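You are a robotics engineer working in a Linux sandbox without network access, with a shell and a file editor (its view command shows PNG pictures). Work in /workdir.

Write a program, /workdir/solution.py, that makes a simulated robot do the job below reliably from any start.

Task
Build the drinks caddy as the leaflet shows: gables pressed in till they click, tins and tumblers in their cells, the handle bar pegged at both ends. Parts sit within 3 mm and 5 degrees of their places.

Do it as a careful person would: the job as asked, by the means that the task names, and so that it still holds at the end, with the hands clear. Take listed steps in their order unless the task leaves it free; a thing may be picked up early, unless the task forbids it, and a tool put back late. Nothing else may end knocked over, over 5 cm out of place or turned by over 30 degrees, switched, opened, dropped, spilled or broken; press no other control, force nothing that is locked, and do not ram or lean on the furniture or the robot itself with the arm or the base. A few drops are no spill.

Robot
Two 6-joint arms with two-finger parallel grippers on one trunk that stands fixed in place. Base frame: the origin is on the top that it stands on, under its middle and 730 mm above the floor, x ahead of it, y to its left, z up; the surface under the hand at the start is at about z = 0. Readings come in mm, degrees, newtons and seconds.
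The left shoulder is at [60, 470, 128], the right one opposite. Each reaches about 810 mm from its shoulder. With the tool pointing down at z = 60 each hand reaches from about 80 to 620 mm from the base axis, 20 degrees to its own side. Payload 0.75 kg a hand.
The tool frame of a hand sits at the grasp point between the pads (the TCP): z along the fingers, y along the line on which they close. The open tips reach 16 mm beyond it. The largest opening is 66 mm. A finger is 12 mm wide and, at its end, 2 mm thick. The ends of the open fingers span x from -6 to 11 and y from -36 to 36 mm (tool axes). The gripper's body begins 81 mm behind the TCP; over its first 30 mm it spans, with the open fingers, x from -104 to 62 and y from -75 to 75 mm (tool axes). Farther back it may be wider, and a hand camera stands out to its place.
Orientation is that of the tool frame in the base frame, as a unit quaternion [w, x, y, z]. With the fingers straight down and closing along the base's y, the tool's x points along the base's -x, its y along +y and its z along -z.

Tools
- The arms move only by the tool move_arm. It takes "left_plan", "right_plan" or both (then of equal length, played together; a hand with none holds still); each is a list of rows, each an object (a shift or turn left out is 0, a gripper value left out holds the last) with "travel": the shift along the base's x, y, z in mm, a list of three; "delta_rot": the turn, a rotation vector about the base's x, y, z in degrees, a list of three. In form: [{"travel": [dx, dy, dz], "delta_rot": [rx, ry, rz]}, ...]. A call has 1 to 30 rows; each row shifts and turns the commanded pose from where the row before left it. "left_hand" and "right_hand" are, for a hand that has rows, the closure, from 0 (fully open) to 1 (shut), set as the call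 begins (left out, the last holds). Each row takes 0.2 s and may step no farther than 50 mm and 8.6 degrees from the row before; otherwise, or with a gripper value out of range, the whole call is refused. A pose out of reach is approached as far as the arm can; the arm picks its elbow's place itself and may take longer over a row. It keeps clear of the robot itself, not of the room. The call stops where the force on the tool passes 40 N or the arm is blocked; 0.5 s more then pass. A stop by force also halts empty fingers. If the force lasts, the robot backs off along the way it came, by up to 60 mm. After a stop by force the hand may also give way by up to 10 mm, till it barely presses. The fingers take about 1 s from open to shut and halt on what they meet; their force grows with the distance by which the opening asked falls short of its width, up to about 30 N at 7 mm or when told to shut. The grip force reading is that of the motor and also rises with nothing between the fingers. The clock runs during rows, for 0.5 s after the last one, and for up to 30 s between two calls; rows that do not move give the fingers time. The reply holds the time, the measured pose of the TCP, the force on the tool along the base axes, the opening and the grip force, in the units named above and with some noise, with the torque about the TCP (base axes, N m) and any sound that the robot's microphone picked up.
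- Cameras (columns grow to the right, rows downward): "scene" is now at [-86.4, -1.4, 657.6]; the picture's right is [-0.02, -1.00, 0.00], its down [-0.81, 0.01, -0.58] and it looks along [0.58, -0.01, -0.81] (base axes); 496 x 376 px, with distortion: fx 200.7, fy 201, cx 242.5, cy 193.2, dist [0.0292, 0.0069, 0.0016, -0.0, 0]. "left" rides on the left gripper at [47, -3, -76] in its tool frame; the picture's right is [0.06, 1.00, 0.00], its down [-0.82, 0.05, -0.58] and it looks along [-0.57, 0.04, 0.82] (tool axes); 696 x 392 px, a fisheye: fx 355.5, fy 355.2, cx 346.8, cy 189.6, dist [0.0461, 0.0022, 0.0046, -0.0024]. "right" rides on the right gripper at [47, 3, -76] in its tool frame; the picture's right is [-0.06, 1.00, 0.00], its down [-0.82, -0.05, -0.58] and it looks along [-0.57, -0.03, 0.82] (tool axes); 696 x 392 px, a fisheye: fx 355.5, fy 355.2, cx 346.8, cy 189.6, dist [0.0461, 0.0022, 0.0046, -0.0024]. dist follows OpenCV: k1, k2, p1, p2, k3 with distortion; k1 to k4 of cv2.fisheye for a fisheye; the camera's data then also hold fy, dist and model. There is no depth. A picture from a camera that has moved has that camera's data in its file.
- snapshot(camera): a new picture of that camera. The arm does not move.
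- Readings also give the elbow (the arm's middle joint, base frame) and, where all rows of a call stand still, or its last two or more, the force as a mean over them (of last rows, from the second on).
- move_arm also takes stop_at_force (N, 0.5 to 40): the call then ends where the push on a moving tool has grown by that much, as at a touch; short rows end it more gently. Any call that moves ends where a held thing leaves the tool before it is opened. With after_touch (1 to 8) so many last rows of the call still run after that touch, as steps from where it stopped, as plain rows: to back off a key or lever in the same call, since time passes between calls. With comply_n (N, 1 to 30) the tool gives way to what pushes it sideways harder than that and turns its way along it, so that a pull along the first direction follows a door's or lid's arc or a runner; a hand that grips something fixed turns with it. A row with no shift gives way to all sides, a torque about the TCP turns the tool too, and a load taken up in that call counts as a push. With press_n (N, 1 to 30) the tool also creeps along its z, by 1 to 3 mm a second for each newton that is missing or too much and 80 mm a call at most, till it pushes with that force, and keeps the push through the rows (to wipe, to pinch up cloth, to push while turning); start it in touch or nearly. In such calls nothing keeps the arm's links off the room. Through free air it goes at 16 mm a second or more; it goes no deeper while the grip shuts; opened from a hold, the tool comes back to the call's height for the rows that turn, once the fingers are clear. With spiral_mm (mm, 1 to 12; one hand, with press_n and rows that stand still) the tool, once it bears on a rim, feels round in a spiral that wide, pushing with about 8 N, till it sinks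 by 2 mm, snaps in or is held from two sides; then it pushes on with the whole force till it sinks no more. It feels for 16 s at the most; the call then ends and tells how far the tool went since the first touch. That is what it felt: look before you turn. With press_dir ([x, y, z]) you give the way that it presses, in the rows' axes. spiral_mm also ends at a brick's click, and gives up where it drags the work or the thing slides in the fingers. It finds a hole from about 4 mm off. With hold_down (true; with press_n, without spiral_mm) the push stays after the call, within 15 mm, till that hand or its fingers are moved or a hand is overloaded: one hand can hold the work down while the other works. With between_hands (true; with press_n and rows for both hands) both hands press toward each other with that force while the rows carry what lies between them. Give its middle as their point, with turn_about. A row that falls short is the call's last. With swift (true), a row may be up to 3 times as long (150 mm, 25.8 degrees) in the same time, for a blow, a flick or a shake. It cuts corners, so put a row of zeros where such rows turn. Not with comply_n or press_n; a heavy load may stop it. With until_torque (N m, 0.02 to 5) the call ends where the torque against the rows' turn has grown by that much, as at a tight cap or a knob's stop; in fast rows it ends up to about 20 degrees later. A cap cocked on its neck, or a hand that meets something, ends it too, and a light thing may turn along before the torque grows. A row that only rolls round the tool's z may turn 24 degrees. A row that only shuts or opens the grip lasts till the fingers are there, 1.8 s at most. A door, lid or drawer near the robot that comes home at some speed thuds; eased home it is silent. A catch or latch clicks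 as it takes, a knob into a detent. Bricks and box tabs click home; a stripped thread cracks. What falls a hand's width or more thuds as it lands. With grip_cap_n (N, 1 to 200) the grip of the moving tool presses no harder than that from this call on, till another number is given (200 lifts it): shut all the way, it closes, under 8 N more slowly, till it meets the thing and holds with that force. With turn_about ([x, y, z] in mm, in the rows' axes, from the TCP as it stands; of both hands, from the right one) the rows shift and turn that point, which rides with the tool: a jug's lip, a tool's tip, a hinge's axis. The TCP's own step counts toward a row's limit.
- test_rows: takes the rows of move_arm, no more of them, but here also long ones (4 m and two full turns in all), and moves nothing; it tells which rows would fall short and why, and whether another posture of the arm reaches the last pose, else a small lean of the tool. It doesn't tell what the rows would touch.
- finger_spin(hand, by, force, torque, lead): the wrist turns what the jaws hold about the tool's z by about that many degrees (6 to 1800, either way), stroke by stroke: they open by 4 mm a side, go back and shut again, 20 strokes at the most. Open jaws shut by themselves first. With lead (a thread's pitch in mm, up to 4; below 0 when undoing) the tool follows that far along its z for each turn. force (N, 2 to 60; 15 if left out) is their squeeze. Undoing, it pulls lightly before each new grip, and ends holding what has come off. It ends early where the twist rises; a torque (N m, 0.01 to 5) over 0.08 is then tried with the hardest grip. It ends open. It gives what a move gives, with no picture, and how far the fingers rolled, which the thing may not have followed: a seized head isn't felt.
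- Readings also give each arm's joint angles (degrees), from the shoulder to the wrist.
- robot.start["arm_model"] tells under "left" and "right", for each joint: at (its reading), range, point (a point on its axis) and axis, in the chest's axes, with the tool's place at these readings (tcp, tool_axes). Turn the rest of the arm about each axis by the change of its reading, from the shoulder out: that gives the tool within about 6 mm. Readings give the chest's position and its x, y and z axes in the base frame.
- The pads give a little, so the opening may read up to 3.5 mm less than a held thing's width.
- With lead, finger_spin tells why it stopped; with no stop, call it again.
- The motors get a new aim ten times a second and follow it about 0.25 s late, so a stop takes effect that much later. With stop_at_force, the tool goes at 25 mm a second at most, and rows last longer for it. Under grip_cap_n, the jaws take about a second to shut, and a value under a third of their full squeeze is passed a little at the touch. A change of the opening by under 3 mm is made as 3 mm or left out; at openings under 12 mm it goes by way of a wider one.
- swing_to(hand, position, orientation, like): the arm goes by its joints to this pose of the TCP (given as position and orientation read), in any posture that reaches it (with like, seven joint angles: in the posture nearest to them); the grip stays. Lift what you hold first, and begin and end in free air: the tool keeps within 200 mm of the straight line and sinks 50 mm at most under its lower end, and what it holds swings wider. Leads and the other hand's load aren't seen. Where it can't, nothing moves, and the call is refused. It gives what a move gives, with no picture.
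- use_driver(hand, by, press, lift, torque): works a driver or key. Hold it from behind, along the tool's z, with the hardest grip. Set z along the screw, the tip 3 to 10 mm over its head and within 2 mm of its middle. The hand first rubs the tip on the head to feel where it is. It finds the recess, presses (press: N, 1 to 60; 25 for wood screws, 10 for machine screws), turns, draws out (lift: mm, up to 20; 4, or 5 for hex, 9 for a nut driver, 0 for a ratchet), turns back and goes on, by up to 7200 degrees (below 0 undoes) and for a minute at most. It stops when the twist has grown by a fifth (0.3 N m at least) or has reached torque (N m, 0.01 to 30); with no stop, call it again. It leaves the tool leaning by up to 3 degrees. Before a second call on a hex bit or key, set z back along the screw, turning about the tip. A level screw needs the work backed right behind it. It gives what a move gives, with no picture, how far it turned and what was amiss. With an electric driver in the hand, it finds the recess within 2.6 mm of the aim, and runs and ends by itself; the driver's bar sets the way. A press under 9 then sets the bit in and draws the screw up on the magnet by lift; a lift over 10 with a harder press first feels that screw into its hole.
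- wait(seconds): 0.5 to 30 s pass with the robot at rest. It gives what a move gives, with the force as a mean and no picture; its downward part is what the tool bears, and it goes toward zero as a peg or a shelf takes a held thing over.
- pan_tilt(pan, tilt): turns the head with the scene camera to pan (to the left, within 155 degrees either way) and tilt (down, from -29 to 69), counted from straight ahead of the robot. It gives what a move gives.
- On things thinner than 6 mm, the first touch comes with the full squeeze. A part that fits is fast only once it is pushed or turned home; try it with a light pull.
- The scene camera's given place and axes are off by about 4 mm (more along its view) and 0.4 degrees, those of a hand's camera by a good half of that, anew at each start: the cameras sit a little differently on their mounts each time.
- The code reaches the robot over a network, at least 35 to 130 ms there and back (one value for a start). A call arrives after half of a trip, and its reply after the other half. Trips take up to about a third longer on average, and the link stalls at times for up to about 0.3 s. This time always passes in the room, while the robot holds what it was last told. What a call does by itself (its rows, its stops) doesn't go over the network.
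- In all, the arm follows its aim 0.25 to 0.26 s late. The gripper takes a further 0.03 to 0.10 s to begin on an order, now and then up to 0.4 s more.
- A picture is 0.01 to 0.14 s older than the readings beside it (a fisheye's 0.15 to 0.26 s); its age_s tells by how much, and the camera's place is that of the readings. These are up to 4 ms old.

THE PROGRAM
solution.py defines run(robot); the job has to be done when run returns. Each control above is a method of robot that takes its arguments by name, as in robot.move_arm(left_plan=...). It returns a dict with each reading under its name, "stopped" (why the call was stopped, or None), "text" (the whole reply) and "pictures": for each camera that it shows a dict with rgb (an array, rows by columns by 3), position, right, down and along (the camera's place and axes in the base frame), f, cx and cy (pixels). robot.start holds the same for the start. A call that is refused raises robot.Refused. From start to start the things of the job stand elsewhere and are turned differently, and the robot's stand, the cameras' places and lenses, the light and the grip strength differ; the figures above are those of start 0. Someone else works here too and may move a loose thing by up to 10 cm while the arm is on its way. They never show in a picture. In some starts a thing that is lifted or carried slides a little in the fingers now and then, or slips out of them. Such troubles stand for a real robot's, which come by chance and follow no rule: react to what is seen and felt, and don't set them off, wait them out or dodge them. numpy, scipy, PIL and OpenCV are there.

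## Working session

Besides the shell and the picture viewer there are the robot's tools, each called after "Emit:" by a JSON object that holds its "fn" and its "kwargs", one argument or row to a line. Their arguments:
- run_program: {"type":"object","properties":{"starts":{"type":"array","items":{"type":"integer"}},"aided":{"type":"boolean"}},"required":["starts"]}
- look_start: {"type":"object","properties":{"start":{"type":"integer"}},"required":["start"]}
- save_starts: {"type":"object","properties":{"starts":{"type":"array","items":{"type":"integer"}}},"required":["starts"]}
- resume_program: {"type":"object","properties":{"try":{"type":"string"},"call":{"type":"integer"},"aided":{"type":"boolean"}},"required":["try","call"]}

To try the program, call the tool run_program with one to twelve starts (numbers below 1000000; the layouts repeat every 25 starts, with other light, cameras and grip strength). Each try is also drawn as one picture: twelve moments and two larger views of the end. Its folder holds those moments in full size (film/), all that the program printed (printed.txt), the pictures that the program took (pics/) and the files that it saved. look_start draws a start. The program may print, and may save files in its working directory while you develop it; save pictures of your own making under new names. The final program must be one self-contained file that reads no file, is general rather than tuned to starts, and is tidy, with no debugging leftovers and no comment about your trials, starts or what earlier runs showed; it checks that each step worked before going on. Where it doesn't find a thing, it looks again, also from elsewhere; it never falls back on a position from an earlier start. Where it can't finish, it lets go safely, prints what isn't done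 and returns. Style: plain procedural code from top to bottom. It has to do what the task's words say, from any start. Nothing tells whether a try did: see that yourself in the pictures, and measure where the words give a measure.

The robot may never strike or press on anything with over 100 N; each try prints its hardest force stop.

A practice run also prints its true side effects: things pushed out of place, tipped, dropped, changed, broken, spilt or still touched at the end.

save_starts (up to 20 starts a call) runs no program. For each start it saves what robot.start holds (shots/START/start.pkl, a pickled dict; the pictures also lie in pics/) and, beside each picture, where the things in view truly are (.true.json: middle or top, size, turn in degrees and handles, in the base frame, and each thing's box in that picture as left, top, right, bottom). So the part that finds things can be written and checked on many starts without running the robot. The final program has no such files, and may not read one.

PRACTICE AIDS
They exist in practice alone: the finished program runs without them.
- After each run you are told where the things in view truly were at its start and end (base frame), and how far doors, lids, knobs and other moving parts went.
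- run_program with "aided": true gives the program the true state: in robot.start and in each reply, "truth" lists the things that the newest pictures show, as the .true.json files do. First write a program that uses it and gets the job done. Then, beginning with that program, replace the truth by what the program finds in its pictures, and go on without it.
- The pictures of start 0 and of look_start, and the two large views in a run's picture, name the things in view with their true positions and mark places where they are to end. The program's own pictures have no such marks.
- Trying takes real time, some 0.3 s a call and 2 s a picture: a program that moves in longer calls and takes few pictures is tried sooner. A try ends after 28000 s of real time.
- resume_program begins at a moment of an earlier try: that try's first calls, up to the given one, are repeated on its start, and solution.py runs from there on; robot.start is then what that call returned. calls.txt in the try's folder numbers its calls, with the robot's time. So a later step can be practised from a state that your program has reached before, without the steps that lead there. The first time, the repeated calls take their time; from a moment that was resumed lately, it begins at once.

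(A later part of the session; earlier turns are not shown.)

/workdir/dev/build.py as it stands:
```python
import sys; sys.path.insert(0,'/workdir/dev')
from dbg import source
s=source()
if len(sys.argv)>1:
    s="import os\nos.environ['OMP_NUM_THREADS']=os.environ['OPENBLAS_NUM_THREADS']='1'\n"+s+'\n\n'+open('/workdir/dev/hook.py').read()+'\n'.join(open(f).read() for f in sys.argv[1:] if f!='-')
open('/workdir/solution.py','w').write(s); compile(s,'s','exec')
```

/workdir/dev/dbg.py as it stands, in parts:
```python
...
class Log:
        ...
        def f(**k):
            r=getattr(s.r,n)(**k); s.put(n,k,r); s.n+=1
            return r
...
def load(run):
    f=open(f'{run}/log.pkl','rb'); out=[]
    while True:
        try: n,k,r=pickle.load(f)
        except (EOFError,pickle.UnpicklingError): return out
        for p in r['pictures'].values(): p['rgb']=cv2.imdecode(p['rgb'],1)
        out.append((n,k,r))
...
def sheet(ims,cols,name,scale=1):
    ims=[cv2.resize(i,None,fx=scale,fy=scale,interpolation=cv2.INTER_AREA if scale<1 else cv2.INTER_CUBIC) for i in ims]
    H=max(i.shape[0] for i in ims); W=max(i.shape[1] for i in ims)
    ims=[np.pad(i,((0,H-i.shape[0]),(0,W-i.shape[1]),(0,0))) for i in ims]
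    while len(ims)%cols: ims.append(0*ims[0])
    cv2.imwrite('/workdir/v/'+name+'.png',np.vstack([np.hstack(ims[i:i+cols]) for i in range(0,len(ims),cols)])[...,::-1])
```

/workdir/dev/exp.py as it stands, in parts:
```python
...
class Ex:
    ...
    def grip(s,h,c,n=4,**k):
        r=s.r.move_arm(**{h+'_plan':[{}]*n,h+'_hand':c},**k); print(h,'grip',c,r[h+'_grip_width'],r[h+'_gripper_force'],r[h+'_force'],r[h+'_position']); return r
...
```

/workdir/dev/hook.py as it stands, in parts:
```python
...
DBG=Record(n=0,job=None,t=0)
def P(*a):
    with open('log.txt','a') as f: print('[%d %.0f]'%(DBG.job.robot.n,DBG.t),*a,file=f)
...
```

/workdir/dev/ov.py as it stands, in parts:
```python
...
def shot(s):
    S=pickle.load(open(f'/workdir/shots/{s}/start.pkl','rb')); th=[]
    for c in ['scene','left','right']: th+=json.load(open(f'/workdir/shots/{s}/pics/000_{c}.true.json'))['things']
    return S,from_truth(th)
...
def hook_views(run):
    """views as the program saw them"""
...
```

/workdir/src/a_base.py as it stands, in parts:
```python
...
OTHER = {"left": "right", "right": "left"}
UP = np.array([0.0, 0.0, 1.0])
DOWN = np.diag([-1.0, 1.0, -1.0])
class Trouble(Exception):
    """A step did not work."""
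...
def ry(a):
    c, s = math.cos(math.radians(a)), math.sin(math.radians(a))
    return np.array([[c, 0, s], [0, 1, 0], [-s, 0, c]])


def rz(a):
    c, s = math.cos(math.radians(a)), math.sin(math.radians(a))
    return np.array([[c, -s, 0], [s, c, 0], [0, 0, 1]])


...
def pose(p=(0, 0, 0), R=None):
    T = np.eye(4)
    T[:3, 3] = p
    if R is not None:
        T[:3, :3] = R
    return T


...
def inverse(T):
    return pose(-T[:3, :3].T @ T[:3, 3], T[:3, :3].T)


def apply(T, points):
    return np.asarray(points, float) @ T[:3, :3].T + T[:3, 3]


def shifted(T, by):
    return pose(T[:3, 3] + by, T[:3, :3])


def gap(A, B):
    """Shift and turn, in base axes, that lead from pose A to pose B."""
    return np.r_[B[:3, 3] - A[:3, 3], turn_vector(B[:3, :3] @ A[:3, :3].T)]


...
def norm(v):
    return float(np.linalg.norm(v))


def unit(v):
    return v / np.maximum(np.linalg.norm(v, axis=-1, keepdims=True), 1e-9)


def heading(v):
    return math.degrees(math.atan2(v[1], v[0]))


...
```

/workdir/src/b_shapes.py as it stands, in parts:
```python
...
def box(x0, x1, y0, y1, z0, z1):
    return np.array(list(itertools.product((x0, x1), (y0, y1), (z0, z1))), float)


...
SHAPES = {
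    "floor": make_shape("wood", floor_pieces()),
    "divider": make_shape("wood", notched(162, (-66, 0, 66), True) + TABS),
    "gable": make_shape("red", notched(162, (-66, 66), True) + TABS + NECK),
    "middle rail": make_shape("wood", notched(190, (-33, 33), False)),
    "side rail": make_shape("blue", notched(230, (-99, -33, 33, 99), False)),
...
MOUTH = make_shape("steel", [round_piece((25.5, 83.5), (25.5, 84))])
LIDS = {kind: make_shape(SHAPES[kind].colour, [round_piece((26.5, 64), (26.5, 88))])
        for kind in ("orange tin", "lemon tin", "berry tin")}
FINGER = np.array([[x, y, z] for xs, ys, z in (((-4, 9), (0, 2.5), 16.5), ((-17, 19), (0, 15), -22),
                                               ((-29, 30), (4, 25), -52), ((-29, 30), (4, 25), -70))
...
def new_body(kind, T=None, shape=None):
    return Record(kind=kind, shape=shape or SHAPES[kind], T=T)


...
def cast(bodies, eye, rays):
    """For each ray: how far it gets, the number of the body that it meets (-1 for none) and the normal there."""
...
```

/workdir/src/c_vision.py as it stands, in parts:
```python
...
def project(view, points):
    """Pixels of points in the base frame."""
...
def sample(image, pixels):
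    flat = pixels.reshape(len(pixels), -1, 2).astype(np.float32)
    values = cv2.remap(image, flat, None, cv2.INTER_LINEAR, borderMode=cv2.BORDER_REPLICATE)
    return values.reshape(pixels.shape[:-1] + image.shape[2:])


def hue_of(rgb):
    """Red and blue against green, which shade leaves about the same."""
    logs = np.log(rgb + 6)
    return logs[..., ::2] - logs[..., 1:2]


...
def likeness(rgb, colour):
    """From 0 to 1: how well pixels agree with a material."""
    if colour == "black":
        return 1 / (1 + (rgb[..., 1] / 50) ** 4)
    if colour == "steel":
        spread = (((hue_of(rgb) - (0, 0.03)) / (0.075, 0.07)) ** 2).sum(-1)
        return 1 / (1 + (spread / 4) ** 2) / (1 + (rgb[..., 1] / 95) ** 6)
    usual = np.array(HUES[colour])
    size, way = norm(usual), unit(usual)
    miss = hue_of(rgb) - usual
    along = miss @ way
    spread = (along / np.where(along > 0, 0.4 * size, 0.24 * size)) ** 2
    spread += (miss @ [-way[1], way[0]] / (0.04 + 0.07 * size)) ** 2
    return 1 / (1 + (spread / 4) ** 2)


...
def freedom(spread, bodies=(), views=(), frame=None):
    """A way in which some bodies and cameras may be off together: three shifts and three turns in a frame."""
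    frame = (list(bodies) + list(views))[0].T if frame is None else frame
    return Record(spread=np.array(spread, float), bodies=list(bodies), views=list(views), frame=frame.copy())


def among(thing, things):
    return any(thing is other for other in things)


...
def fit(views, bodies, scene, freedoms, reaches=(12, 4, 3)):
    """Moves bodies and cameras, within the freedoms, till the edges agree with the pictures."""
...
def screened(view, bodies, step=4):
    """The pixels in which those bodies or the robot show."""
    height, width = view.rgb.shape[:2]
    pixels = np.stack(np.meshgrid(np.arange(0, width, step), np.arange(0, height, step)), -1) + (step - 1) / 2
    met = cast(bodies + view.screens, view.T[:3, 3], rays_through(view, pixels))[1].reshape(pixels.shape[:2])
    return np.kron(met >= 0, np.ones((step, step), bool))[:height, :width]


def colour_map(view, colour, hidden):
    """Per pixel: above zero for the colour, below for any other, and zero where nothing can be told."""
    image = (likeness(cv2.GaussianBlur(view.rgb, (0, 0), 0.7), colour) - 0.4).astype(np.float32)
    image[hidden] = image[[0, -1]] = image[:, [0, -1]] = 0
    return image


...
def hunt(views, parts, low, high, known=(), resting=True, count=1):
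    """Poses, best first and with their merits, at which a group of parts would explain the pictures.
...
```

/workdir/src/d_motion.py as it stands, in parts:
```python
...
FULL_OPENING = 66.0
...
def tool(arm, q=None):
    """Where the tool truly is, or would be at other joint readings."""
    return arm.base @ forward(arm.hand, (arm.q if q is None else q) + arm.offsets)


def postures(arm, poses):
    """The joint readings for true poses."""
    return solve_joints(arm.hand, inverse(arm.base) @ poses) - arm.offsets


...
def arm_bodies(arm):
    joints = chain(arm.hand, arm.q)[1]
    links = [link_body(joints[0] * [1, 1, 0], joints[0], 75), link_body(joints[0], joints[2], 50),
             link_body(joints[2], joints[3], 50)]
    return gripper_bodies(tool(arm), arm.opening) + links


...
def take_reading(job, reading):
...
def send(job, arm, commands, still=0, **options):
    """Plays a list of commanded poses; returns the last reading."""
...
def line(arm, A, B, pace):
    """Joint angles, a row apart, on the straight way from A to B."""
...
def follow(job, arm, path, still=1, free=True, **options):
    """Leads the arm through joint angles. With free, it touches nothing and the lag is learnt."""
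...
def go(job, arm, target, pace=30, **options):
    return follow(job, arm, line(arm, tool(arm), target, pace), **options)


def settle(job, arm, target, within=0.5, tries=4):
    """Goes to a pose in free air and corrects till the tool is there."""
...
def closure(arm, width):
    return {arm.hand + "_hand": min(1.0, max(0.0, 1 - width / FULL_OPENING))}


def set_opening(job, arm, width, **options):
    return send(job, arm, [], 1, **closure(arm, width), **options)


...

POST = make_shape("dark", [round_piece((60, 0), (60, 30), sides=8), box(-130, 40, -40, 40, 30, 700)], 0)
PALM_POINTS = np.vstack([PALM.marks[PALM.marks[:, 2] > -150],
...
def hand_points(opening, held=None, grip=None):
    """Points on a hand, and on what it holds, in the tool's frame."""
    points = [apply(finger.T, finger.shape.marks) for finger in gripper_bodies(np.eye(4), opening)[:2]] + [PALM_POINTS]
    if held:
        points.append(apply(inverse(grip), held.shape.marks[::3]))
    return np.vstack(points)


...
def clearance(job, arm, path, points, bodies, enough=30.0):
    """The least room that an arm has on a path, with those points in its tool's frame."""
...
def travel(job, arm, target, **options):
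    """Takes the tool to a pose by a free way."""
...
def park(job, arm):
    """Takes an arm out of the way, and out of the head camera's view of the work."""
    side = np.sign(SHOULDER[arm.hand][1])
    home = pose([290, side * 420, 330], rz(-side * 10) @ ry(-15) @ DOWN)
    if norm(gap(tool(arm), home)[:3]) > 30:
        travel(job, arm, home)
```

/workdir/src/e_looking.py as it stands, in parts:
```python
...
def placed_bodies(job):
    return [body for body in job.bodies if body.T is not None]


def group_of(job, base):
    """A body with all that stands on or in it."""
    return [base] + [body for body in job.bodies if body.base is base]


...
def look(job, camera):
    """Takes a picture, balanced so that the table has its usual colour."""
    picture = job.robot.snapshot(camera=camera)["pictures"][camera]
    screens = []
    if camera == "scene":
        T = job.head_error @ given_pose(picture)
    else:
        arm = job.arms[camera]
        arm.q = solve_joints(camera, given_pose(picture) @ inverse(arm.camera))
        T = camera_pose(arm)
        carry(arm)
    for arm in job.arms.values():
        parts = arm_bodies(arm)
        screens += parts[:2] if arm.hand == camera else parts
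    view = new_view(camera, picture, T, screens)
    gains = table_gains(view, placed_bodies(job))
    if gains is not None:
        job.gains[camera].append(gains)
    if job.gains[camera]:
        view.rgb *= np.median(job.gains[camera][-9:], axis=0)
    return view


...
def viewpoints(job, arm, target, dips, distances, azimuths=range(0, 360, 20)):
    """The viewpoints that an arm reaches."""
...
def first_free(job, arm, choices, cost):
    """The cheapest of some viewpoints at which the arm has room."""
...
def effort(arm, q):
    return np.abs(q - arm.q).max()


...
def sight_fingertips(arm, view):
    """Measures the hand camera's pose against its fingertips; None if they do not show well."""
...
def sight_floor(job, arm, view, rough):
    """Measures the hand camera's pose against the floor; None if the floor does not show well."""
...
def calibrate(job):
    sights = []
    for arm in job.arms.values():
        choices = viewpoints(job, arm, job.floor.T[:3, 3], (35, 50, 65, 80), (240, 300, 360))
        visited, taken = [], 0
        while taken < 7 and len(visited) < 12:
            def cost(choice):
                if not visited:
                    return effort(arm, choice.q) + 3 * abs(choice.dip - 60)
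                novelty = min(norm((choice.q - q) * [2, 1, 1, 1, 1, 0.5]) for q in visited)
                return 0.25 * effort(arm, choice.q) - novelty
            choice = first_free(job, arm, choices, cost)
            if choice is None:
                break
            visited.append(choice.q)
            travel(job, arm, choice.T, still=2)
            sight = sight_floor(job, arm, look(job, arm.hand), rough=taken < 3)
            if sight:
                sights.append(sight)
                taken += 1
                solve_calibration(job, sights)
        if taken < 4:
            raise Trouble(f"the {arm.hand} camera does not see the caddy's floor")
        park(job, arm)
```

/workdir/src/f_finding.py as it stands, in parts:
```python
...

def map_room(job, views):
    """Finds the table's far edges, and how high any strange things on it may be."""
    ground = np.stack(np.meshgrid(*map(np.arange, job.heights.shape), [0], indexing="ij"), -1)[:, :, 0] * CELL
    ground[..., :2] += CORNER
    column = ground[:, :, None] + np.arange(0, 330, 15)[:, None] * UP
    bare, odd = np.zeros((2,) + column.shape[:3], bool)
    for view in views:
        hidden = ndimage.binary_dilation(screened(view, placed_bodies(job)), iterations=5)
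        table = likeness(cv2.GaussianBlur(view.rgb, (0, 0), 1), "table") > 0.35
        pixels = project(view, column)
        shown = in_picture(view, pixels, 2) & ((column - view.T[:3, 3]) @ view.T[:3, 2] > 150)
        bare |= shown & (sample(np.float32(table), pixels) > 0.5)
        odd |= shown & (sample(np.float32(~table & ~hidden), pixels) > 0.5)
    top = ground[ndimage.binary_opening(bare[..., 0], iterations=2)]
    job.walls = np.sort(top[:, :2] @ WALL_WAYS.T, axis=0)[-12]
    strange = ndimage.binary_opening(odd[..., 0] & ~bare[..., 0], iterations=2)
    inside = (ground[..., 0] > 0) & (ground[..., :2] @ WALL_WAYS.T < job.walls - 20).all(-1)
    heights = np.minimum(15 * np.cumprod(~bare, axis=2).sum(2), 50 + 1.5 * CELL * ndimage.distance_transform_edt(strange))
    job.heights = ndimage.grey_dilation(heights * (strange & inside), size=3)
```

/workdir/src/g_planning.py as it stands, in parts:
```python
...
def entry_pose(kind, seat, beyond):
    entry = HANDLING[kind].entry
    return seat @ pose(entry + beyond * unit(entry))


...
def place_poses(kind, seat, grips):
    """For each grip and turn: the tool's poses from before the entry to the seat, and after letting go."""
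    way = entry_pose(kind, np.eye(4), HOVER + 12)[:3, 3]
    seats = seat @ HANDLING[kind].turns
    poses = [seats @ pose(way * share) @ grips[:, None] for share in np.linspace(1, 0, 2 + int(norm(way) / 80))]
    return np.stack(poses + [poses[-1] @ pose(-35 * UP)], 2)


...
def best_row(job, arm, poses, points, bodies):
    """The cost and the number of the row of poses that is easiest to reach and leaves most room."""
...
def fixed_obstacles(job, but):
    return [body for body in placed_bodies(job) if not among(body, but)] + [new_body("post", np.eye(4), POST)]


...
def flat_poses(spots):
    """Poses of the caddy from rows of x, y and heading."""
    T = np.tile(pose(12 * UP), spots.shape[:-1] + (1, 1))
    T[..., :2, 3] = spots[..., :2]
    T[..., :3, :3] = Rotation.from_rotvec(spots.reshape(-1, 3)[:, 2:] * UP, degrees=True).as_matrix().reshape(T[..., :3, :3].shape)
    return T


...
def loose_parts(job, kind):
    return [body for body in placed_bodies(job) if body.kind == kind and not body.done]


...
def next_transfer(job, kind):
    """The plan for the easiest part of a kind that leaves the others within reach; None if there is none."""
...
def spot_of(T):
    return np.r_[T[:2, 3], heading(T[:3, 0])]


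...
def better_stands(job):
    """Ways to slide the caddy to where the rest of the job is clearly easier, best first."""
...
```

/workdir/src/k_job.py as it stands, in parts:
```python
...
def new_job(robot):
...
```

```bash
cd /workdir && export OMP_NUM_THREADS=1 OPENBLAS_NUM_THREADS=1 && cat >> src/f_finding.py <<'E'


def rest_pose(body):
    return pose(-body.shape.low[2] * UP)


def put_group(job, body, T):
    """Sets a body to a pose; what it carries goes with it."""
    for part in group_of(job, body)[1:]:
        part.T = T @ (part.seat if part.T is None else inverse(body.T) @ part.T)
    body.T = T


def candidates(job, body, views, low, high, count=1):
    """Poses and merits at which a loose thing, standing as it should, may be."""
    group = group_of(job, body)
    parts = [new_body(part.kind, rest_pose(body) @ (np.eye(4) if part is body else part.seat), TELLING.get(part.kind))
             for part in sorted(group, key=lambda part: part.shape.colour == "wood")]
    heights = apply(parts[0].T, parts[0].shape.corners)[:, 2]
    known = [other for other in placed_bodies(job) if not among(other, group)]
    found = hunt(views, parts, [*low[:2], heights.min()], [*high[:2], heights.max()], known, count=count)
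    return [(T @ rest_pose(body), merit) for T, merit in found]


def foot_is_bare(view, T):
    """Whether the table shows just before the foot of a thing at that pose."""
    spot = T[:3, 3] * [1, 1, 0] + 20 * unit((view.T[:3, 3] - T[:3, 3]) * [1, 1, 0])
    return likeness(sample(view.rgb, project(view, spot[None])), "table")[0] > 0.3


def find_in_scene(job, body, view, low, high):
    """Looks for a loose thing in the head camera's picture; tells whether it was found."""
    for T, merit in candidates(job, body, [view], low, high, count=8 if body.kind == "tumbler" else 1):
        if merit > 0.2 and (body.kind != "tumbler" or foot_is_bare(view, T)):
            put_group(job, body, T)
            return True
    return False


def scene_view(job, pan, tilt=58):
    take_reading(job, job.robot.pan_tilt(pan=pan, tilt=tilt))
    take_reading(job, job.robot.wait(seconds=0.5))
    return look(job, "scene")


def survey(job):
    """Finds all but the pegs with the head camera, and maps the room."""
    for arm in job.arms.values():
        park(job, arm)
    views = [scene_view(job, pan) for pan in (40, -40, 0)][::-1]
    for body in job.bodies:
        if body.base is None and body.kind != "peg":
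            any(find_in_scene(job, body, view, *SEARCHED[body.kind in LIDS]) for view in views)
    map_room(job, views)
E
python - <<'E'
p='/workdir/src/b_shapes.py'; s=open(p).read()
s=s.replace('''FINGER = np''','''TELLING = dict(LIDS, tumbler=MOUTH)
FINGER = np''',1)
open(p,'w').write(s)
p='/workdir/src/f_finding.py'; s=open(p).read()
s=s.replace('''def map_room''','''SEARCHED = (([60, -560], [680, 760]), ([60, -280], [680, 760]))


def map_room''',1)
open(p,'w').write(s)
p='/workdir/src/e_looking.py'; s=open(p).read()
s=s.replace('''    screens = []
    if camera == "scene":
        T =''','''    screens = [new_body("post", np.eye(4), POST)] if camera == "scene" else []
    if camera == "scene":
        T =''')
s=s.replace('''            sight = sight_floor(job, arm, look(job, arm.hand), rough=taken < 3)
            if sight:
                sights.append(sight)
''','''            view = look(job, arm.hand)
            tips = sight_fingertips(arm, view) if taken < 2 else None
            sight = sight_floor(job, arm, view, rough=taken < 3)
            if sight:
                sights += [sight, tips] if tips else [sight]
''')
open(p,'w').write(s)
p='/workdir/src/d_motion.py'; s=open(p).read()
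s=s.replace("box(-130, 40, -40, 40, 30, 700)], 0)","box(-130, 40, -40, 40, 30, 560)], 0)")
open(p,'w').write(s)
E
cat > /tmp/a.py <<'E'
exec(open('/workdir/dev/ov.py').read())
import glob
for r in sorted(glob.glob('runs/00[89]_*')):
    s=int(r.split('start')[1]); S,B=shot(s); job=new_job(Record(start=S)); v=hook_views(r)[0]; out=[]
    for b in job.bodies:
        if b.base is None and b.kind!='peg':
            c=candidates(job,b,[v],*SEARCHED[b.kind in LIDS],count=5 if b.kind=='tumbler' else 1)
            ok=find_in_scene(job,b,v,*SEARCHED[b.kind in LIDS])
            e=min([norm(x.T[:2,3]-b.T[:2,3]) for x in B if x.kind==b.kind]+[99]) if ok else -1
            out.append('%s %.0f(%s)'%(b.kind[:3],e,' '.join('%.2f%s'%(m,'' if foot_is_bare(v,T) else 'x') for T,m in c)))
    print(s,' '.join(out))
E
python /tmp/a.py
```

```text
2 flo 11(0.35x) pla 9(0.31x) rai 9(0.30x) bar 10(0.63) ora 10(0.69x) lem 9(0.68x) ber 10(0.71x) tum 12(0.43 0.33 0.32 0.31 0.31) tum 12(0.32 0.32 0.31 0.31 0.29) tum 99(0.31 0.30 0.30 0.28 0.27)
3 flo 4(0.35x) pla 6(0.26x) rai 4(0.26x) bar 8(0.57) ora 14(0.60x) lem 11(0.71x) ber 14(0.61) tum 11(0.39 0.31 0.28 0.28 0.26) tum 12(0.30 0.28 0.27 0.26 0.26) tum 99(0.28 0.26 0.26 0.24 0.23x)
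0 flo 13(0.33x) pla 12(0.27x) rai 14(0.27x) bar 11(0.51) ora 16(0.60x) lem 14(0.69x) ber 13(0.68x) tum 99(0.34x 0.31 0.31 0.31 0.27x) tum 99(0.35 0.35x 0.31 0.28x 0.26) tum 99(0.34x 0.31 0.26x 0.25 0.23x)
11 flo 13(0.30x) pla 12(0.27x) rai 16(0.28x) bar 15(0.50) ora 9(0.67x) lem 8(0.69x) ber 8(0.69x) tum 99(0.39 0.37x 0.35 0.34 0.33) tum 99(0.35x 0.32 0.32 0.29 0.28) tum 99(0.35x 0.32 0.28 0.28 0.25)
13 flo 9(0.29x) pla 8(0.26x) rai 7(0.25x) bar 15(0.53) ora 12(0.66x) lem 12(0.69x) ber 11(0.69x) tum 99(0.36 0.36x 0.29 0.28 0.25) tum 99(0.35x 0.29 0.27 0.25 0.25) tum 99(0.35x 0.27 0.25 0.25 0.25)
17 flo 2(0.35x) pla 2(0.29x) rai 3(0.28x) bar 3(0.57) ora 3(0.66x) lem 4(0.69x) ber 1(0.73x) tum 3(0.36 0.35 0.33x 0.31 0.30) tum 99(0.35 0.33x 0.31 0.30 0.29x) tum 3(0.33x 0.30 0.29 0.29x 0.28)
21 flo 1(0.36x) pla 7(0.27x) rai 3(0.29x) bar 1(0.62) ora 6(0.66x) lem 2(0.70x) ber 4(0.70x) tum 99(0.35 0.34 0.33 0.31 0.31) tum 4(0.31 0.29 0.28 0.27 0.27x) tum 99(0.28 0.27 0.26x 0.26 0.25x)
9 flo 2(0.35x) pla 4(0.24x) rai 2(0.26x) bar 5(0.50) ora 6(0.49x) lem 9(0.60x) ber 14(0.49x) tum 5(0.37x 0.37 0.28 0.26 0.23) tum 99(0.37x 0.28 0.26 0.23 0.22) tum 99(0.37x 0.27 0.23 0.22 0.21)
```

```bash
cd /workdir && export OMP_NUM_THREADS=1 OPENBLAS_NUM_THREADS=1 && cat > /tmp/a.py <<'E'
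exec(open('/workdir/dev/ov.py').read())
import glob
ims=[]
for r in ['runs/009_start0','runs/009_start13','runs/009_start9','runs/009_start21']:
    s=int(r.split('start')[1]); S,B=shot(s); job=new_job(Record(start=S)); v=hook_views(r)[0]
    b=[b for b in job.bodies if b.kind=='tumbler'][0]
    c=candidates(job,b,[v],*SEARCHED[0],count=6)
    print(s,[(T[:2,3].round(),round(float(m),2)) for T,m in c])
    u=project(v,np.mean([x.T[:3,3] for x in B if x.kind=='tumbler'],0)+[0,0,60]).astype(int); sl=np.s_[u[1]-35:u[1]+35,u[0]-60:u[0]+60]
    ims+= [cv2.resize((v.rgb[sl]*1.4).clip(0,255).astype(np.uint8),None,fx=6,fy=6,interpolation=cv2.INTER_NEAREST),cv2.resize(np.dstack([((colour_map(v,'steel',screened(v,[]))+.4)*255).astype(np.uint8)]*3)[sl],None,fx=6,fy=6,interpolation=cv2.INTER_NEAREST)]
sheet(ims,2,'a',1)
E
python /tmp/a.py
```

```text
0 [(array([638., 167.]), 0.34), (array([ 559., -533.]), 0.31), (array([ 601., -559.]), 0.31), (array([ 111., -375.]), 0.31), (array([498.,  31.]), 0.26), (array([  80., -344.]), 0.25)]
13 [(array([ 589., -472.]), 0.36), (array([641., 275.]), 0.36), (array([499., 125.]), 0.29), (array([  97., -378.]), 0.28), (array([ 355., -325.]), 0.25), (array([ 403., -146.]), 0.25)]
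9 [(array([644., 313.]), 0.37), (array([486., 149.]), 0.37), (array([507., 161.]), 0.28), (array([ 105., -390.]), 0.28), (array([ 97., 382.]), 0.27), (array([ 604., -385.]), 0.23)]
21 [(array([ 597., -582.]), 0.35), (array([ 463., -198.]), 0.34), (array([ 540., -549.]), 0.33), (array([ 438., -308.]), 0.31), (array([104., 387.]), 0.3), (array([508.,  27.]), 0.3)]
```

View /workdir/v/a.png

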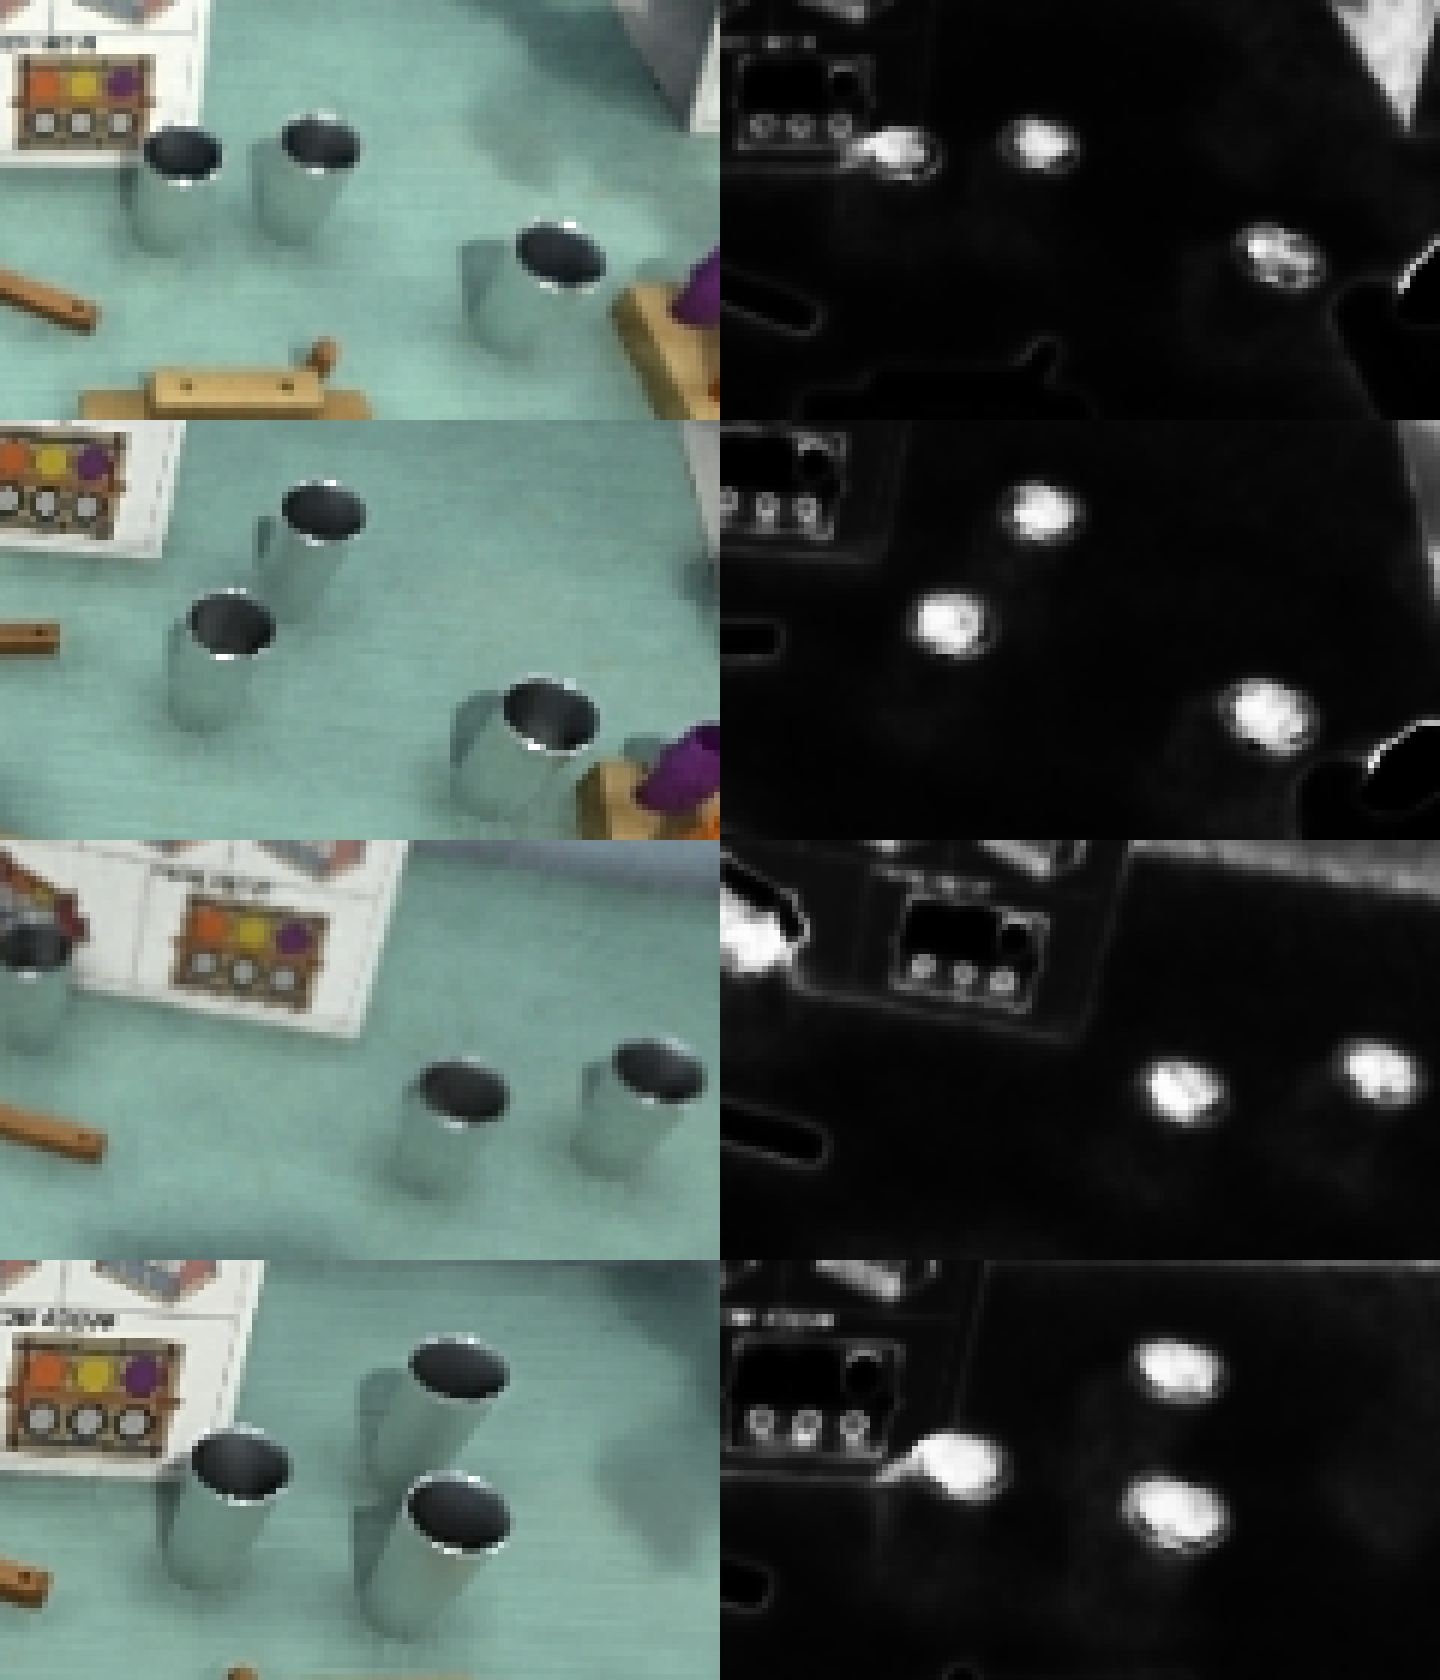

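```bash
cd /workdir && export OMP_NUM_THREADS=1 OPENBLAS_NUM_THREADS=1 && python - <<'E'
p='/workdir/src/c_vision.py'; s=open(p).read()
s=s.replace('''        spread = (((hue_of(rgb) - (0, 0.03)) / (0.075, 0.07)) ** 2).sum(-1)
''','''        tolerance = 0.06 + 0.1 / (1 + (rgb[..., 1:2] / 60) ** 8)
        spread = (((hue_of(rgb) - (-0.02, 0.03)) / tolerance) ** 2).sum(-1)
''')
open(p,'w').write(s)
p='/workdir/src/f_finding.py'; s=open(p).read()
a=s.index('def foot_is_bare'); b=s.index('def find_in_scene')
s=s[:a]+'''def mirrors_table(view, T):
    """Whether the side of a tumbler at that pose has the table's colour, as polished steel has."""
    side = T[:3, 3] + 20 * unit((view.T[:3, 3] - T[:3, 3]) * [1, 1, 0]) + np.arange(0, 50, 8)[:, None] * UP
    return likeness(sample(view.rgb, project(view, side)), "table").mean() > 0.5


'''+s[b:]
s=s.replace('foot_is_bare','mirrors_table')
open(p,'w').write(s)
E
cat > /tmp/a.py <<'E'
exec(open('/workdir/dev/ov.py').read())
import glob
for r in sorted(glob.glob('runs/00[89]_*')):
  for v in [v for v in hook_views(r) if v.camera=='scene']:
    s=int(r.split('start')[1]); S,B=shot(s); job=new_job(Record(start=S)); out=[]
    b=[b for b in job.bodies if b.kind=='tumbler'][0]
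    c=candidates(job,b,[v],*SEARCHED[0],count=8)
    print(s,' '.join('%.2f%s(%d)'%(m,'' if mirrors_table(v,T) else 'x',min(norm(x.T[:2,3]-T[:2,3]) for x in B if x.kind==b.kind)) for T,m in c))
E
python /tmp/a.py
```

```text
2 0.61(10) 0.52(11) 0.50(12) 0.37x(329) 0.35x(392) 0.34(176) 0.34x(579) 0.34x(305)
2 0.61(11) 0.53(11) 0.50(13) 0.37x(328) 0.35x(392) 0.34x(578) 0.34(176) 0.31x(270)
3 0.58(10) 0.50(10) 0.44(14) 0.35x(376) 0.32x(528) 0.29x(352) 0.29x(373) 0.28x(267)
3 0.58(11) 0.50(10) 0.45(14) 0.32x(528) 0.31x(354) 0.29x(521) 0.28x(266) 0.28x(372)
0 0.39x(246) 0.37(17) 0.36(17) 0.34(288) 0.33x(409) 0.31(18) 0.29(224) 0.28x(684)
11 0.51(11) 0.49(9) 0.49(10) 0.41x(401) 0.37x(389) 0.37x(659) 0.36(206) 0.32(154)
13 0.54(10) 0.51(9) 0.47(13) 0.38x(482) 0.35(276) 0.30x(265) 0.29x(362) 0.29x(342)
13 0.56(10) 0.53(9) 0.48(13) 0.39x(482) 0.35(270) 0.30x(266) 0.29x(365) 0.29(674)
17 0.58(3) 0.54(5) 0.52(2) 0.35x(434) 0.32(313) 0.32x(358) 0.31x(382) 0.30x(323)
17 0.59(3) 0.53(4) 0.53(3) 0.35x(434) 0.32(312) 0.31x(364) 0.30x(407) 0.29x(323)
21 0.55(0) 0.54(0) 0.49(1) 0.37x(408) 0.34x(688) 0.33(260) 0.32(216) 0.31x(340)
9 0.48(0) 0.47(0) 0.46(1) 0.34x(234) 0.31x(238) 0.31x(396) 0.27x(451) 0.27(575)
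9 0.48(0) 0.47(0) 0.46(1) 0.34x(234) 0.31x(234) 0.31x(396) 0.28(575) 0.27x(451)
```

```bash
cd /workdir && sed -i 's|tolerance = 0.06 + 0.1 / |tolerance = 0.06 + 0.16 / |' src/c_vision.py && cat > src/h_handling.py <<'E'


# ---------------------------------------------------------------- measuring with the hand cameras

RESTING = np.array([1, 1, 0.3, 0.04, 0.04, 0.3])
PLAY = {"divider": [0.3, 0.3, 0.3, 1.2, 0.2, 0.2], "gable": [0.3, 0.3, 0.3, 1, 0.2, 0.2],
        "middle rail": [0.3, 0.3, 0.3, 0.5, 0.2, 0.1], "side rail": [0.3, 0.3, 0.3, 0.5, 0.2, 0.1],
        "bar": [0.5, 0.3, 0.3, 1, 0.1, 0.1], "peg": [0.5, 0.5, 1, 1, 1, 0]}
CAN_PLAY, RACK_PLAY = [1, 1, 0.3, 0.2, 0.2, 0], [3, 0.5, 0.3, 1.5, 0.2, 0.4]


def group_freedoms(job, base, doubt):
    """How a thing on the table, and each part that it carries, may be off."""
    group = group_of(job, base)
    round_thing = len(HANDLING[base.kind].turns) > 2 if base.kind in HANDLING else False
    whole = freedom(np.maximum(doubt * RESTING, [0, 0, 1, 0.2, 0.2, 0]) * [1, 1, 1, 1, 1, not round_thing], group)
    return [whole] + [freedom(PLAY.get(part.kind, CAN_PLAY) if part.done else RACK_PLAY, [part]) for part in group[1:]]


def refine(job, base, views, doubt):
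    """Fits a thing and what it carries to pictures."""
    grain = min(norm(base.T[:3, 3] - view.T[:3, 3]) / view.focus[0] for view in views)
    reach = int(min(24, max(6, 2.5 * doubt / grain)))
    return fit(views, group_of(job, base), placed_bodies(job), group_freedoms(job, base, doubt), (reach, 4, 3))


def hidden_share(eye, points, bodies):
    distances = np.linalg.norm(points - eye, axis=1)
    return (cast(bodies, eye, unit(points - eye))[0] < distances - 2).mean()


def make_way(job, arm, poses):
    """Parks the other arm if it would be near this one at those poses."""
    other = job.arms[OTHER[arm.hand]]
    points = hand_points(FULL_OPENING, arm.holds, arm.grip)
    far = Record(heights=np.full((1, 1), -1e3), walls=np.full(3, 1e4))
    if not other.holds and clearance(far, arm, postures(arm, np.array(poses)), points, arm_bodies(other)) < 30:
        park(job, other)


def reach(job, arm, target, **options):
    """Takes the tool to a pose, with the other arm out of the way."""
    make_way(job, arm, [target])
    try:
        travel(job, arm, target, **options)
    except Trouble:
        park(job, job.arms[OTHER[arm.hand]])
        travel(job, arm, target, **options)


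def inspect(job, arm, part, near):
    """A picture of a part from a slanting viewpoint that lies near a posture."""
    points = apply(part.T, part.shape.marks[::5])
    others = [body for body in placed_bodies(job) if body is not part]
    choices = viewpoints(job, arm, points.mean(0), (50, 65), (210, 250, 300))
    for choice in choices:
        choice.cost = 0.3 * np.abs(choice.q - near).max() + 0.1 * choice.distance
        if HANDLING[part.kind].width < 10:
            choice.cost += 40 * abs(abs(rz(choice.azimuth)[:, 0] @ part.T[:3, 1]) - 0.7)
    choices = sorted(choices, key=lambda choice: choice.cost)[:30]
    choice = first_free(job, arm, choices, lambda c: c.cost + 60 * hidden_share((c.T @ arm.camera)[:3, 3], points, others))
    if choice is None:
        raise Trouble(f"there is no place from which to see the {part.kind}")
    reach(job, arm, choice.T, still=2, **closure(arm, FULL_OPENING))
    return look(job, arm.hand)


def post_watcher(job, arm, focus):
    """Brings the other hand's camera to where it sees a held part and its seat from the side."""
    watcher, part = job.arms[OTHER[arm.hand]], arm.holds
    points = apply(part.T, part.shape.marks[::3])
    others = [body for body in placed_bodies(job) if body is not part] + arm_bodies(arm)
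    choices = viewpoints(job, watcher, focus, (20, 35, 50), (180, 220, 270, 330), range(0, 360, 15))
    for choice in choices:
        across = abs(rz(choice.azimuth)[:, 0] @ tool(arm)[:3, 1])
        choice.cost = 0.05 * effort(watcher, choice.q) + 0.15 * choice.distance + 50 * (1 - across) + 0.5 * abs(choice.dip - 35)
    choices = sorted(choices, key=lambda choice: choice.cost)[:80]
    choice = first_free(job, watcher, choices, lambda c: c.cost + 60 * hidden_share((c.T @ watcher.camera)[:3, 3], points, others))
    if choice is None:
        raise Trouble(f"there is no place from which to watch the {part.kind}")
    if norm(gap(tool(watcher), choice.T)) > 8:
        travel(job, watcher, choice.T, still=2, **closure(watcher, FULL_OPENING))


def measure_hold(job, arm, doubt):
    """Measures the caddy and the held part against the hand that holds it, with both hand cameras."""
    part, views = arm.holds, [look(job, arm.hand), look(job, OTHER[arm.hand])]
    freedoms = group_freedoms(job, job.floor, doubt)
    freedoms.append(freedom([3, 3, 3, 0.5, 0.5, 0.5], views=views[1:], frame=job.floor.T))
    freedoms.append(freedom([doubt, 0.3, doubt, 0.7, doubt, 0.7], [part], frame=tool(arm)))
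    result = fit(views, group_of(job, job.floor) + [part], placed_bodies(job), freedoms, (int(4 + 3 * doubt), 4, 3))
    arm.grip = inverse(part.T) @ tool(arm)
    return result


# ---------------------------------------------------------------- taking and setting in

def squared(grip):
    """A grip as it is once the pads have centred the part between them."""
    return pose(grip[:3, 3] * [1, 0, 1], ry(heading([-grip[2, 2], -grip[0, 2]])) @ DOWN)


def grasp(job, arm, part, grip):
    """Goes down on a part, looking on the way, and shuts the fingers on it."""
    rules, base = HANDLING[part.kind], part.base or part
    reach(job, arm, part.T @ grip @ pose(-50 * UP), still=2, **closure(arm, FULL_OPENING))
    refine(job, base, [look(job, arm.hand)], 2)
    set_opening(job, arm, rules.opening)
    go(job, arm, part.T @ grip @ pose(-30 * UP), pace=12)
    go(job, arm, part.T @ grip, pace=10, still=2)
    settle(job, arm, part.T @ grip, within=1.0, tries=2)
    held = squared(inverse(part.T) @ tool(arm))
    set_opening(job, arm, 0)
    if abs(arm.opening - (rules.width - 1.5)) > 3:
        raise Trouble(f"the fingers did not get the {part.kind}")
    return held


def take(job, plan):
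    arm, part = plan.arm, plan.part
    base = part.base or part
    refine(job, base, [inspect(job, arm, part, postures(arm, part.T @ plan.turn @ plan.grip))], 8)
    part.T = part.T @ plan.turn
    arm.grip = grasp(job, arm, part, plan.grip)
    arm.holds, part.base = part, None
    go(job, arm, shifted(tool(arm), 45 * UP), pace=10, free=False)


def seat_pose(job, arm, seat):
    """The seat, turned as suits the hand best."""
    part = arm.holds
    rules = HANDLING[part.kind]
    cost, row = best_row(job, arm, place_poses(part.kind, job.floor.T @ seat, arm.grip[None])[0],
                         hand_points(rules.width + 4), fixed_obstacles(job, [part]))
    if cost == np.inf:
        raise Trouble(f"the {part.kind} cannot be set in as it is held")
    return seat @ rules.turns[row]


def line_up(job, arm, seat):
    """Brings the held part to just before its seat."""
    kind = arm.holds.kind
    reach(job, arm, job.floor.T @ entry_pose(kind, seat, HOVER + 12) @ arm.grip, still=2)
    entry = job.floor.T @ entry_pose(kind, seat, 0)
    post_watcher(job, arm, entry[:3, 3])
    measure_hold(job, arm, 4)
    go(job, arm, job.floor.T @ entry_pose(kind, seat, HOVER) @ arm.grip, pace=6, still=2)
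    measure_hold(job, arm, 1.5)
    settle(job, arm, job.floor.T @ entry_pose(kind, seat, 3) @ arm.grip, within=0.4)


def short_of(job, arm, seat):
    """How far the held part still is from its seat."""
    entry = HANDLING[arm.holds.kind].entry
    return apply(inverse(job.floor.T @ seat), arm.holds.T[:3, 3]) @ unit(entry)


def let_go(job, arm):
    part, arm.holds = arm.holds, None
    set_opening(job, arm, HANDLING[part.kind].width + 6)
    go(job, arm, tool(arm) @ pose(-35 * UP), pace=10, free=False)
E
cat > dev/x2.py <<'E'
def run(robot):
    job=start_job(robot)
    for kind in ('divider','divider','gable','gable','middle rail','side rail','side rail'):
        if not loose_parts(job,kind): continue
        plan=next_transfer(job,kind)
        if plan is None: P('no plan',kind); continue
        arm,part=plan.arm,plan.part; P('plan',kind,arm.hand,plan.cost)
        take(job,plan); P('grip',gap(plan.grip,arm.grip),arm.opening); g0=arm.grip
        seat=seat_pose(job,arm,plan.seat); line_up(job,arm,seat); P('in hand',gap(g0,arm.grip),'rel',gap(seat,inverse(job.floor.T)@part.T),arm.force)
        e=norm(HANDLING[kind].entry)
        for d in sorted({e-4,e-11,-1},reverse=True):
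            go(job,arm,job.floor.T@seat@pose(d*UP)@arm.grip,pace=3 if d>e-12 else 8,free=False,still=2); P('at',d,gap(seat,inverse(job.floor.T)@part.T),arm.force)
        if short_of(job,arm,seat)>3:
            r=send(job,arm,[],5,press_n=10,spiral_mm=4,press_dir=[0,0,-1]); P('spiral',r['text'][:600],gap(seat,inverse(job.floor.T)@part.T))
        if kind=='gable':
            r=send(job,arm,[],10,press_n=30,press_dir=[0,0,-1]); P('press',r['text'][:900],gap(seat,inverse(job.floor.T)@part.T),arm.force)
        measure_hold(job,arm,1.5); P('seen',gap(seat,inverse(job.floor.T)@part.T))
        if sum(b.done for b in job.bodies)==0:
            part.done=True; part.seat=plan.seat; part.base=job.floor
            way=next(better_stands(job),None)
            if way is not None:
                P('drag',spot_of(job.floor.T),way[-1]); rel=inverse(job.floor.T)@tool(arm); Ts=flat_poses(way); 
                path=[]; T=tool(arm)
                for F in Ts[[7,15]]: F=shifted(F,(job.floor.T[2,3]-12)*UP); path+=line(arm,T,F@rel,8); T=F@rel
                follow(job,arm,path,free=False,still=2); job.floor.T=tool(arm)@inverse(rel); P('dragged',spot_of(job.floor.T),arm.force,arm.opening)
        part.done=True; part.seat=plan.seat; part.base=job.floor
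        let_go(job,arm); r=refine(job,job.floor,[look(job,arm.hand)],3); P('after',gap(seat,inverse(job.floor.T)@part.T),spot_of(job.floor.T))
        checkpoint(job)
    for a in job.arms.values(): park(job,a)
E
cat >> dev/hook.py <<'E'
def checkpoint(job):
    robot=job.robot; job.robot=None
    shapes={id(s):k for k,s in SHAPES.items()}
    for b in job.bodies: b.shape=None
    pickle.dump(job,open('cp_%d.pkl'%(robot.n+DBG.off),'wb')); job.robot=robot
    for b in job.bodies: b.shape=SHAPES[b.kind]
    P('checkpoint',robot.n+DBG.off)
DBG.off=0
def start_job(robot):
    job=new_job(robot)
    if robot.start['t']>0:
        f=open('/workdir/dev/resume.txt').read().strip(); DBG.off=int(f.split('cp_')[1][:-4])
        log=job.robot; job=DBG.job=pickle.load(open(f,'rb')); job.robot=log
        for b in job.bodies: b.shape=SHAPES[b.kind]
        return job
    survey(job); P('walls',job.walls,[(b.kind,None if b.T is None else b.T[:2,3].round()) for b in job.bodies if b.base is None])
    calibrate(job); job.margin=15
    for h,a in job.arms.items(): P(h,a.offsets,gap(np.eye(4),a.mount),a.lag)
    checkpoint(job)
    return job
E
python dev/build.py dev/x2.py
```

```text
(no output)
```

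Emit:
{"fn": "run_program", "kwargs": {
  "starts": [13,5]
}}

```text
start 13: the program crashed; ended at 14 s after 11 calls; force stops 0; side effects: none; picture: runs/010_start13/film.png
truly, at the start (base frame, mm): caddy floor middle [235.0, 75.0, 6.0], turned -107.0 degrees; divider middle [283.0, 332.0, 41.0], turned -106.0 degrees; side rail middle [128.0, -218.0, 35.0], turned -77.0 degrees; handle peg middle [269.0, -128.0, 18.0], turned -136.0 degrees; divider middle [271.0, 289.0, 41.0], turned -106.0 degrees; side rail middle [171.0, -208.0, 35.0], turned -77.0 degrees; handle peg middle [236.0, -170.0, 18.0], turned -169.0 degrees; middle rail middle [215.0, -197.0, 35.0], turned -77.0 degrees; handle bar middle [434.0, 72.0, 8.0], turned 97.0 degrees; orange powder tin middle [462.0, 380.0, 44.0], turned 166.0 degrees; steel tumbler middle [408.0, -149.0, 42.0], turned 46.0 degrees; lemon powder tin middle [466.0, 263.0, 44.0], turned 171.0 degrees; steel tumbler middle [506.0, -206.0, 42.0], turned -42.0 degrees; berry powder tin middle [404.0, 593.0, 44.0], turned -24.0 degrees; steel tumbler middle [362.0, -328.0, 42.0], turned 125.0 degrees; gable middle [309.0, 418.0, 89.0], turned -106.0 degrees
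truly, at the end (base frame, mm): caddy floor middle [235.0, 75.0, 6.0], turned -107.0 degrees; divider middle [283.0, 332.0, 41.0], turned -106.0 degrees; side rail middle [128.0, -218.0, 35.0], turned -77.0 degrees; handle peg middle [269.0, -128.0, 18.0], turned -136.0 degrees; divider middle [271.0, 289.0, 41.0], turned -106.0 degrees; side rail middle [171.0, -208.0, 35.0], turned -77.0 degrees; handle peg middle [236.0, -170.0, 18.0], turned -169.0 degrees; middle rail middle [215.0, -197.0, 35.0], turned -77.0 degrees; handle bar middle [434.0, 72.0, 8.0], turned 97.0 degrees; orange powder tin middle [462.0, 380.0, 44.0], turned 166.0 degrees; steel tumbler middle [408.0, -149.0, 42.0], turned 46.0 degrees; lemon powder tin middle [466.0, 263.0, 44.0], turned 171.0 degrees; steel tumbler middle [506.0, -206.0, 42.0], turned -42.0 degrees; berry powder tin middle [404.0, 593.0, 44.0], turned -24.0 degrees; steel tumbler middle [362.0, -328.0, 42.0], turned 125.0 degrees; gable middle [309.0, 418.0, 89.0], turned -106.0 degrees
Traceback (most recent call last):
  File "solution.py", line 1630, in run
    job=start_job(robot)
  File "solution.py", line 1625, in start_job
    calibrate(job); job.margin=15
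    ~~~~~~~~~^^^^^
  File "solution.py", line 1090, in calibrate
    raise Trouble(f"the {arm.hand} camera does not see the caddy's floor")
<run_path>.Trouble: the left camera does not see the caddy's floor

start 5: the program crashed; ended at 14 s after 11 calls; force stops 0; side effects: none; picture: runs/010_start5/film.png
truly, at the start (base frame, mm): caddy floor middle [263.0, 2.0, 6.0], turned 1.0 degrees; divider middle [165.0, 247.0, 41.0], turned -66.0 degrees; side rail middle [210.0, -261.0, 35.0], turned -97.0 degrees; handle peg middle [352.0, -249.0, 40.0], turned 83.0 degrees; divider middle [184.0, 206.0, 41.0], turned -66.0 degrees; side rail middle [254.0, -267.0, 35.0], turned -97.0 degrees; handle peg middle [305.0, -403.0, 26.0], turned 176.0 degrees; middle rail middle [299.0, -272.0, 35.0], turned -97.0 degrees; handle bar middle [418.0, -42.0, 8.0], turned -95.0 degrees; orange powder tin middle [330.0, 212.0, 44.0], turned -76.0 degrees; steel tumbler middle [491.0, -187.0, 42.0], turned 90.0 degrees; lemon powder tin middle [407.0, 221.0, 44.0], turned -96.0 degrees; steel tumbler middle [496.0, -278.0, 42.0], turned -127.0 degrees; berry powder tin middle [407.0, 324.0, 44.0], turned -31.0 degrees; steel tumbler middle [461.0, -449.0, 42.0], turned -74.0 degrees; gable middle [128.0, 329.0, 89.0], turned -66.0 degrees
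truly, at the end (base frame, mm): caddy floor middle [263.0, 2.0, 6.0], turned 1.0 degrees; divider middle [165.0, 247.0, 41.0], turned -66.0 degrees; side rail middle [210.0, -261.0, 35.0], turned -97.0 degrees; handle peg middle [352.0, -249.0, 40.0], turned 83.0 degrees; divider middle [184.0, 206.0, 41.0], turned -66.0 degrees; side rail middle [254.0, -267.0, 35.0], turned -97.0 degrees; handle peg middle [305.0, -403.0, 26.0], turned 176.0 degrees; middle rail middle [299.0, -272.0, 35.0], turned -97.0 degrees; handle bar middle [418.0, -42.0, 8.0], turned -95.0 degrees; orange powder tin middle [330.0, 212.0, 44.0], turned -76.0 degrees; steel tumbler middle [491.0, -187.0, 42.0], turned 90.0 degrees; lemon powder tin middle [407.0, 221.0, 44.0], turned -96.0 degrees; steel tumbler middle [496.0, -278.0, 42.0], turned -127.0 degrees; berry powder tin middle [407.0, 324.0, 44.0], turned -31.0 degrees; steel tumbler middle [461.0, -449.0, 42.0], turned -74.0 degrees; gable middle [128.0, 329.0, 89.0], turned -66.0 degrees
Traceback (most recent call last):
  File "solution.py", line 1630, in run
    job=start_job(robot)
  File "solution.py", line 1625, in start_job
    calibrate(job); job.margin=15
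    ~~~~~~~~~^^^^^
  File "solution.py", line 1090, in calibrate
    raise Trouble(f"the {arm.hand} camera does not see the caddy's floor")
<run_path>.Trouble: the left camera does not see the caddy's floor
```

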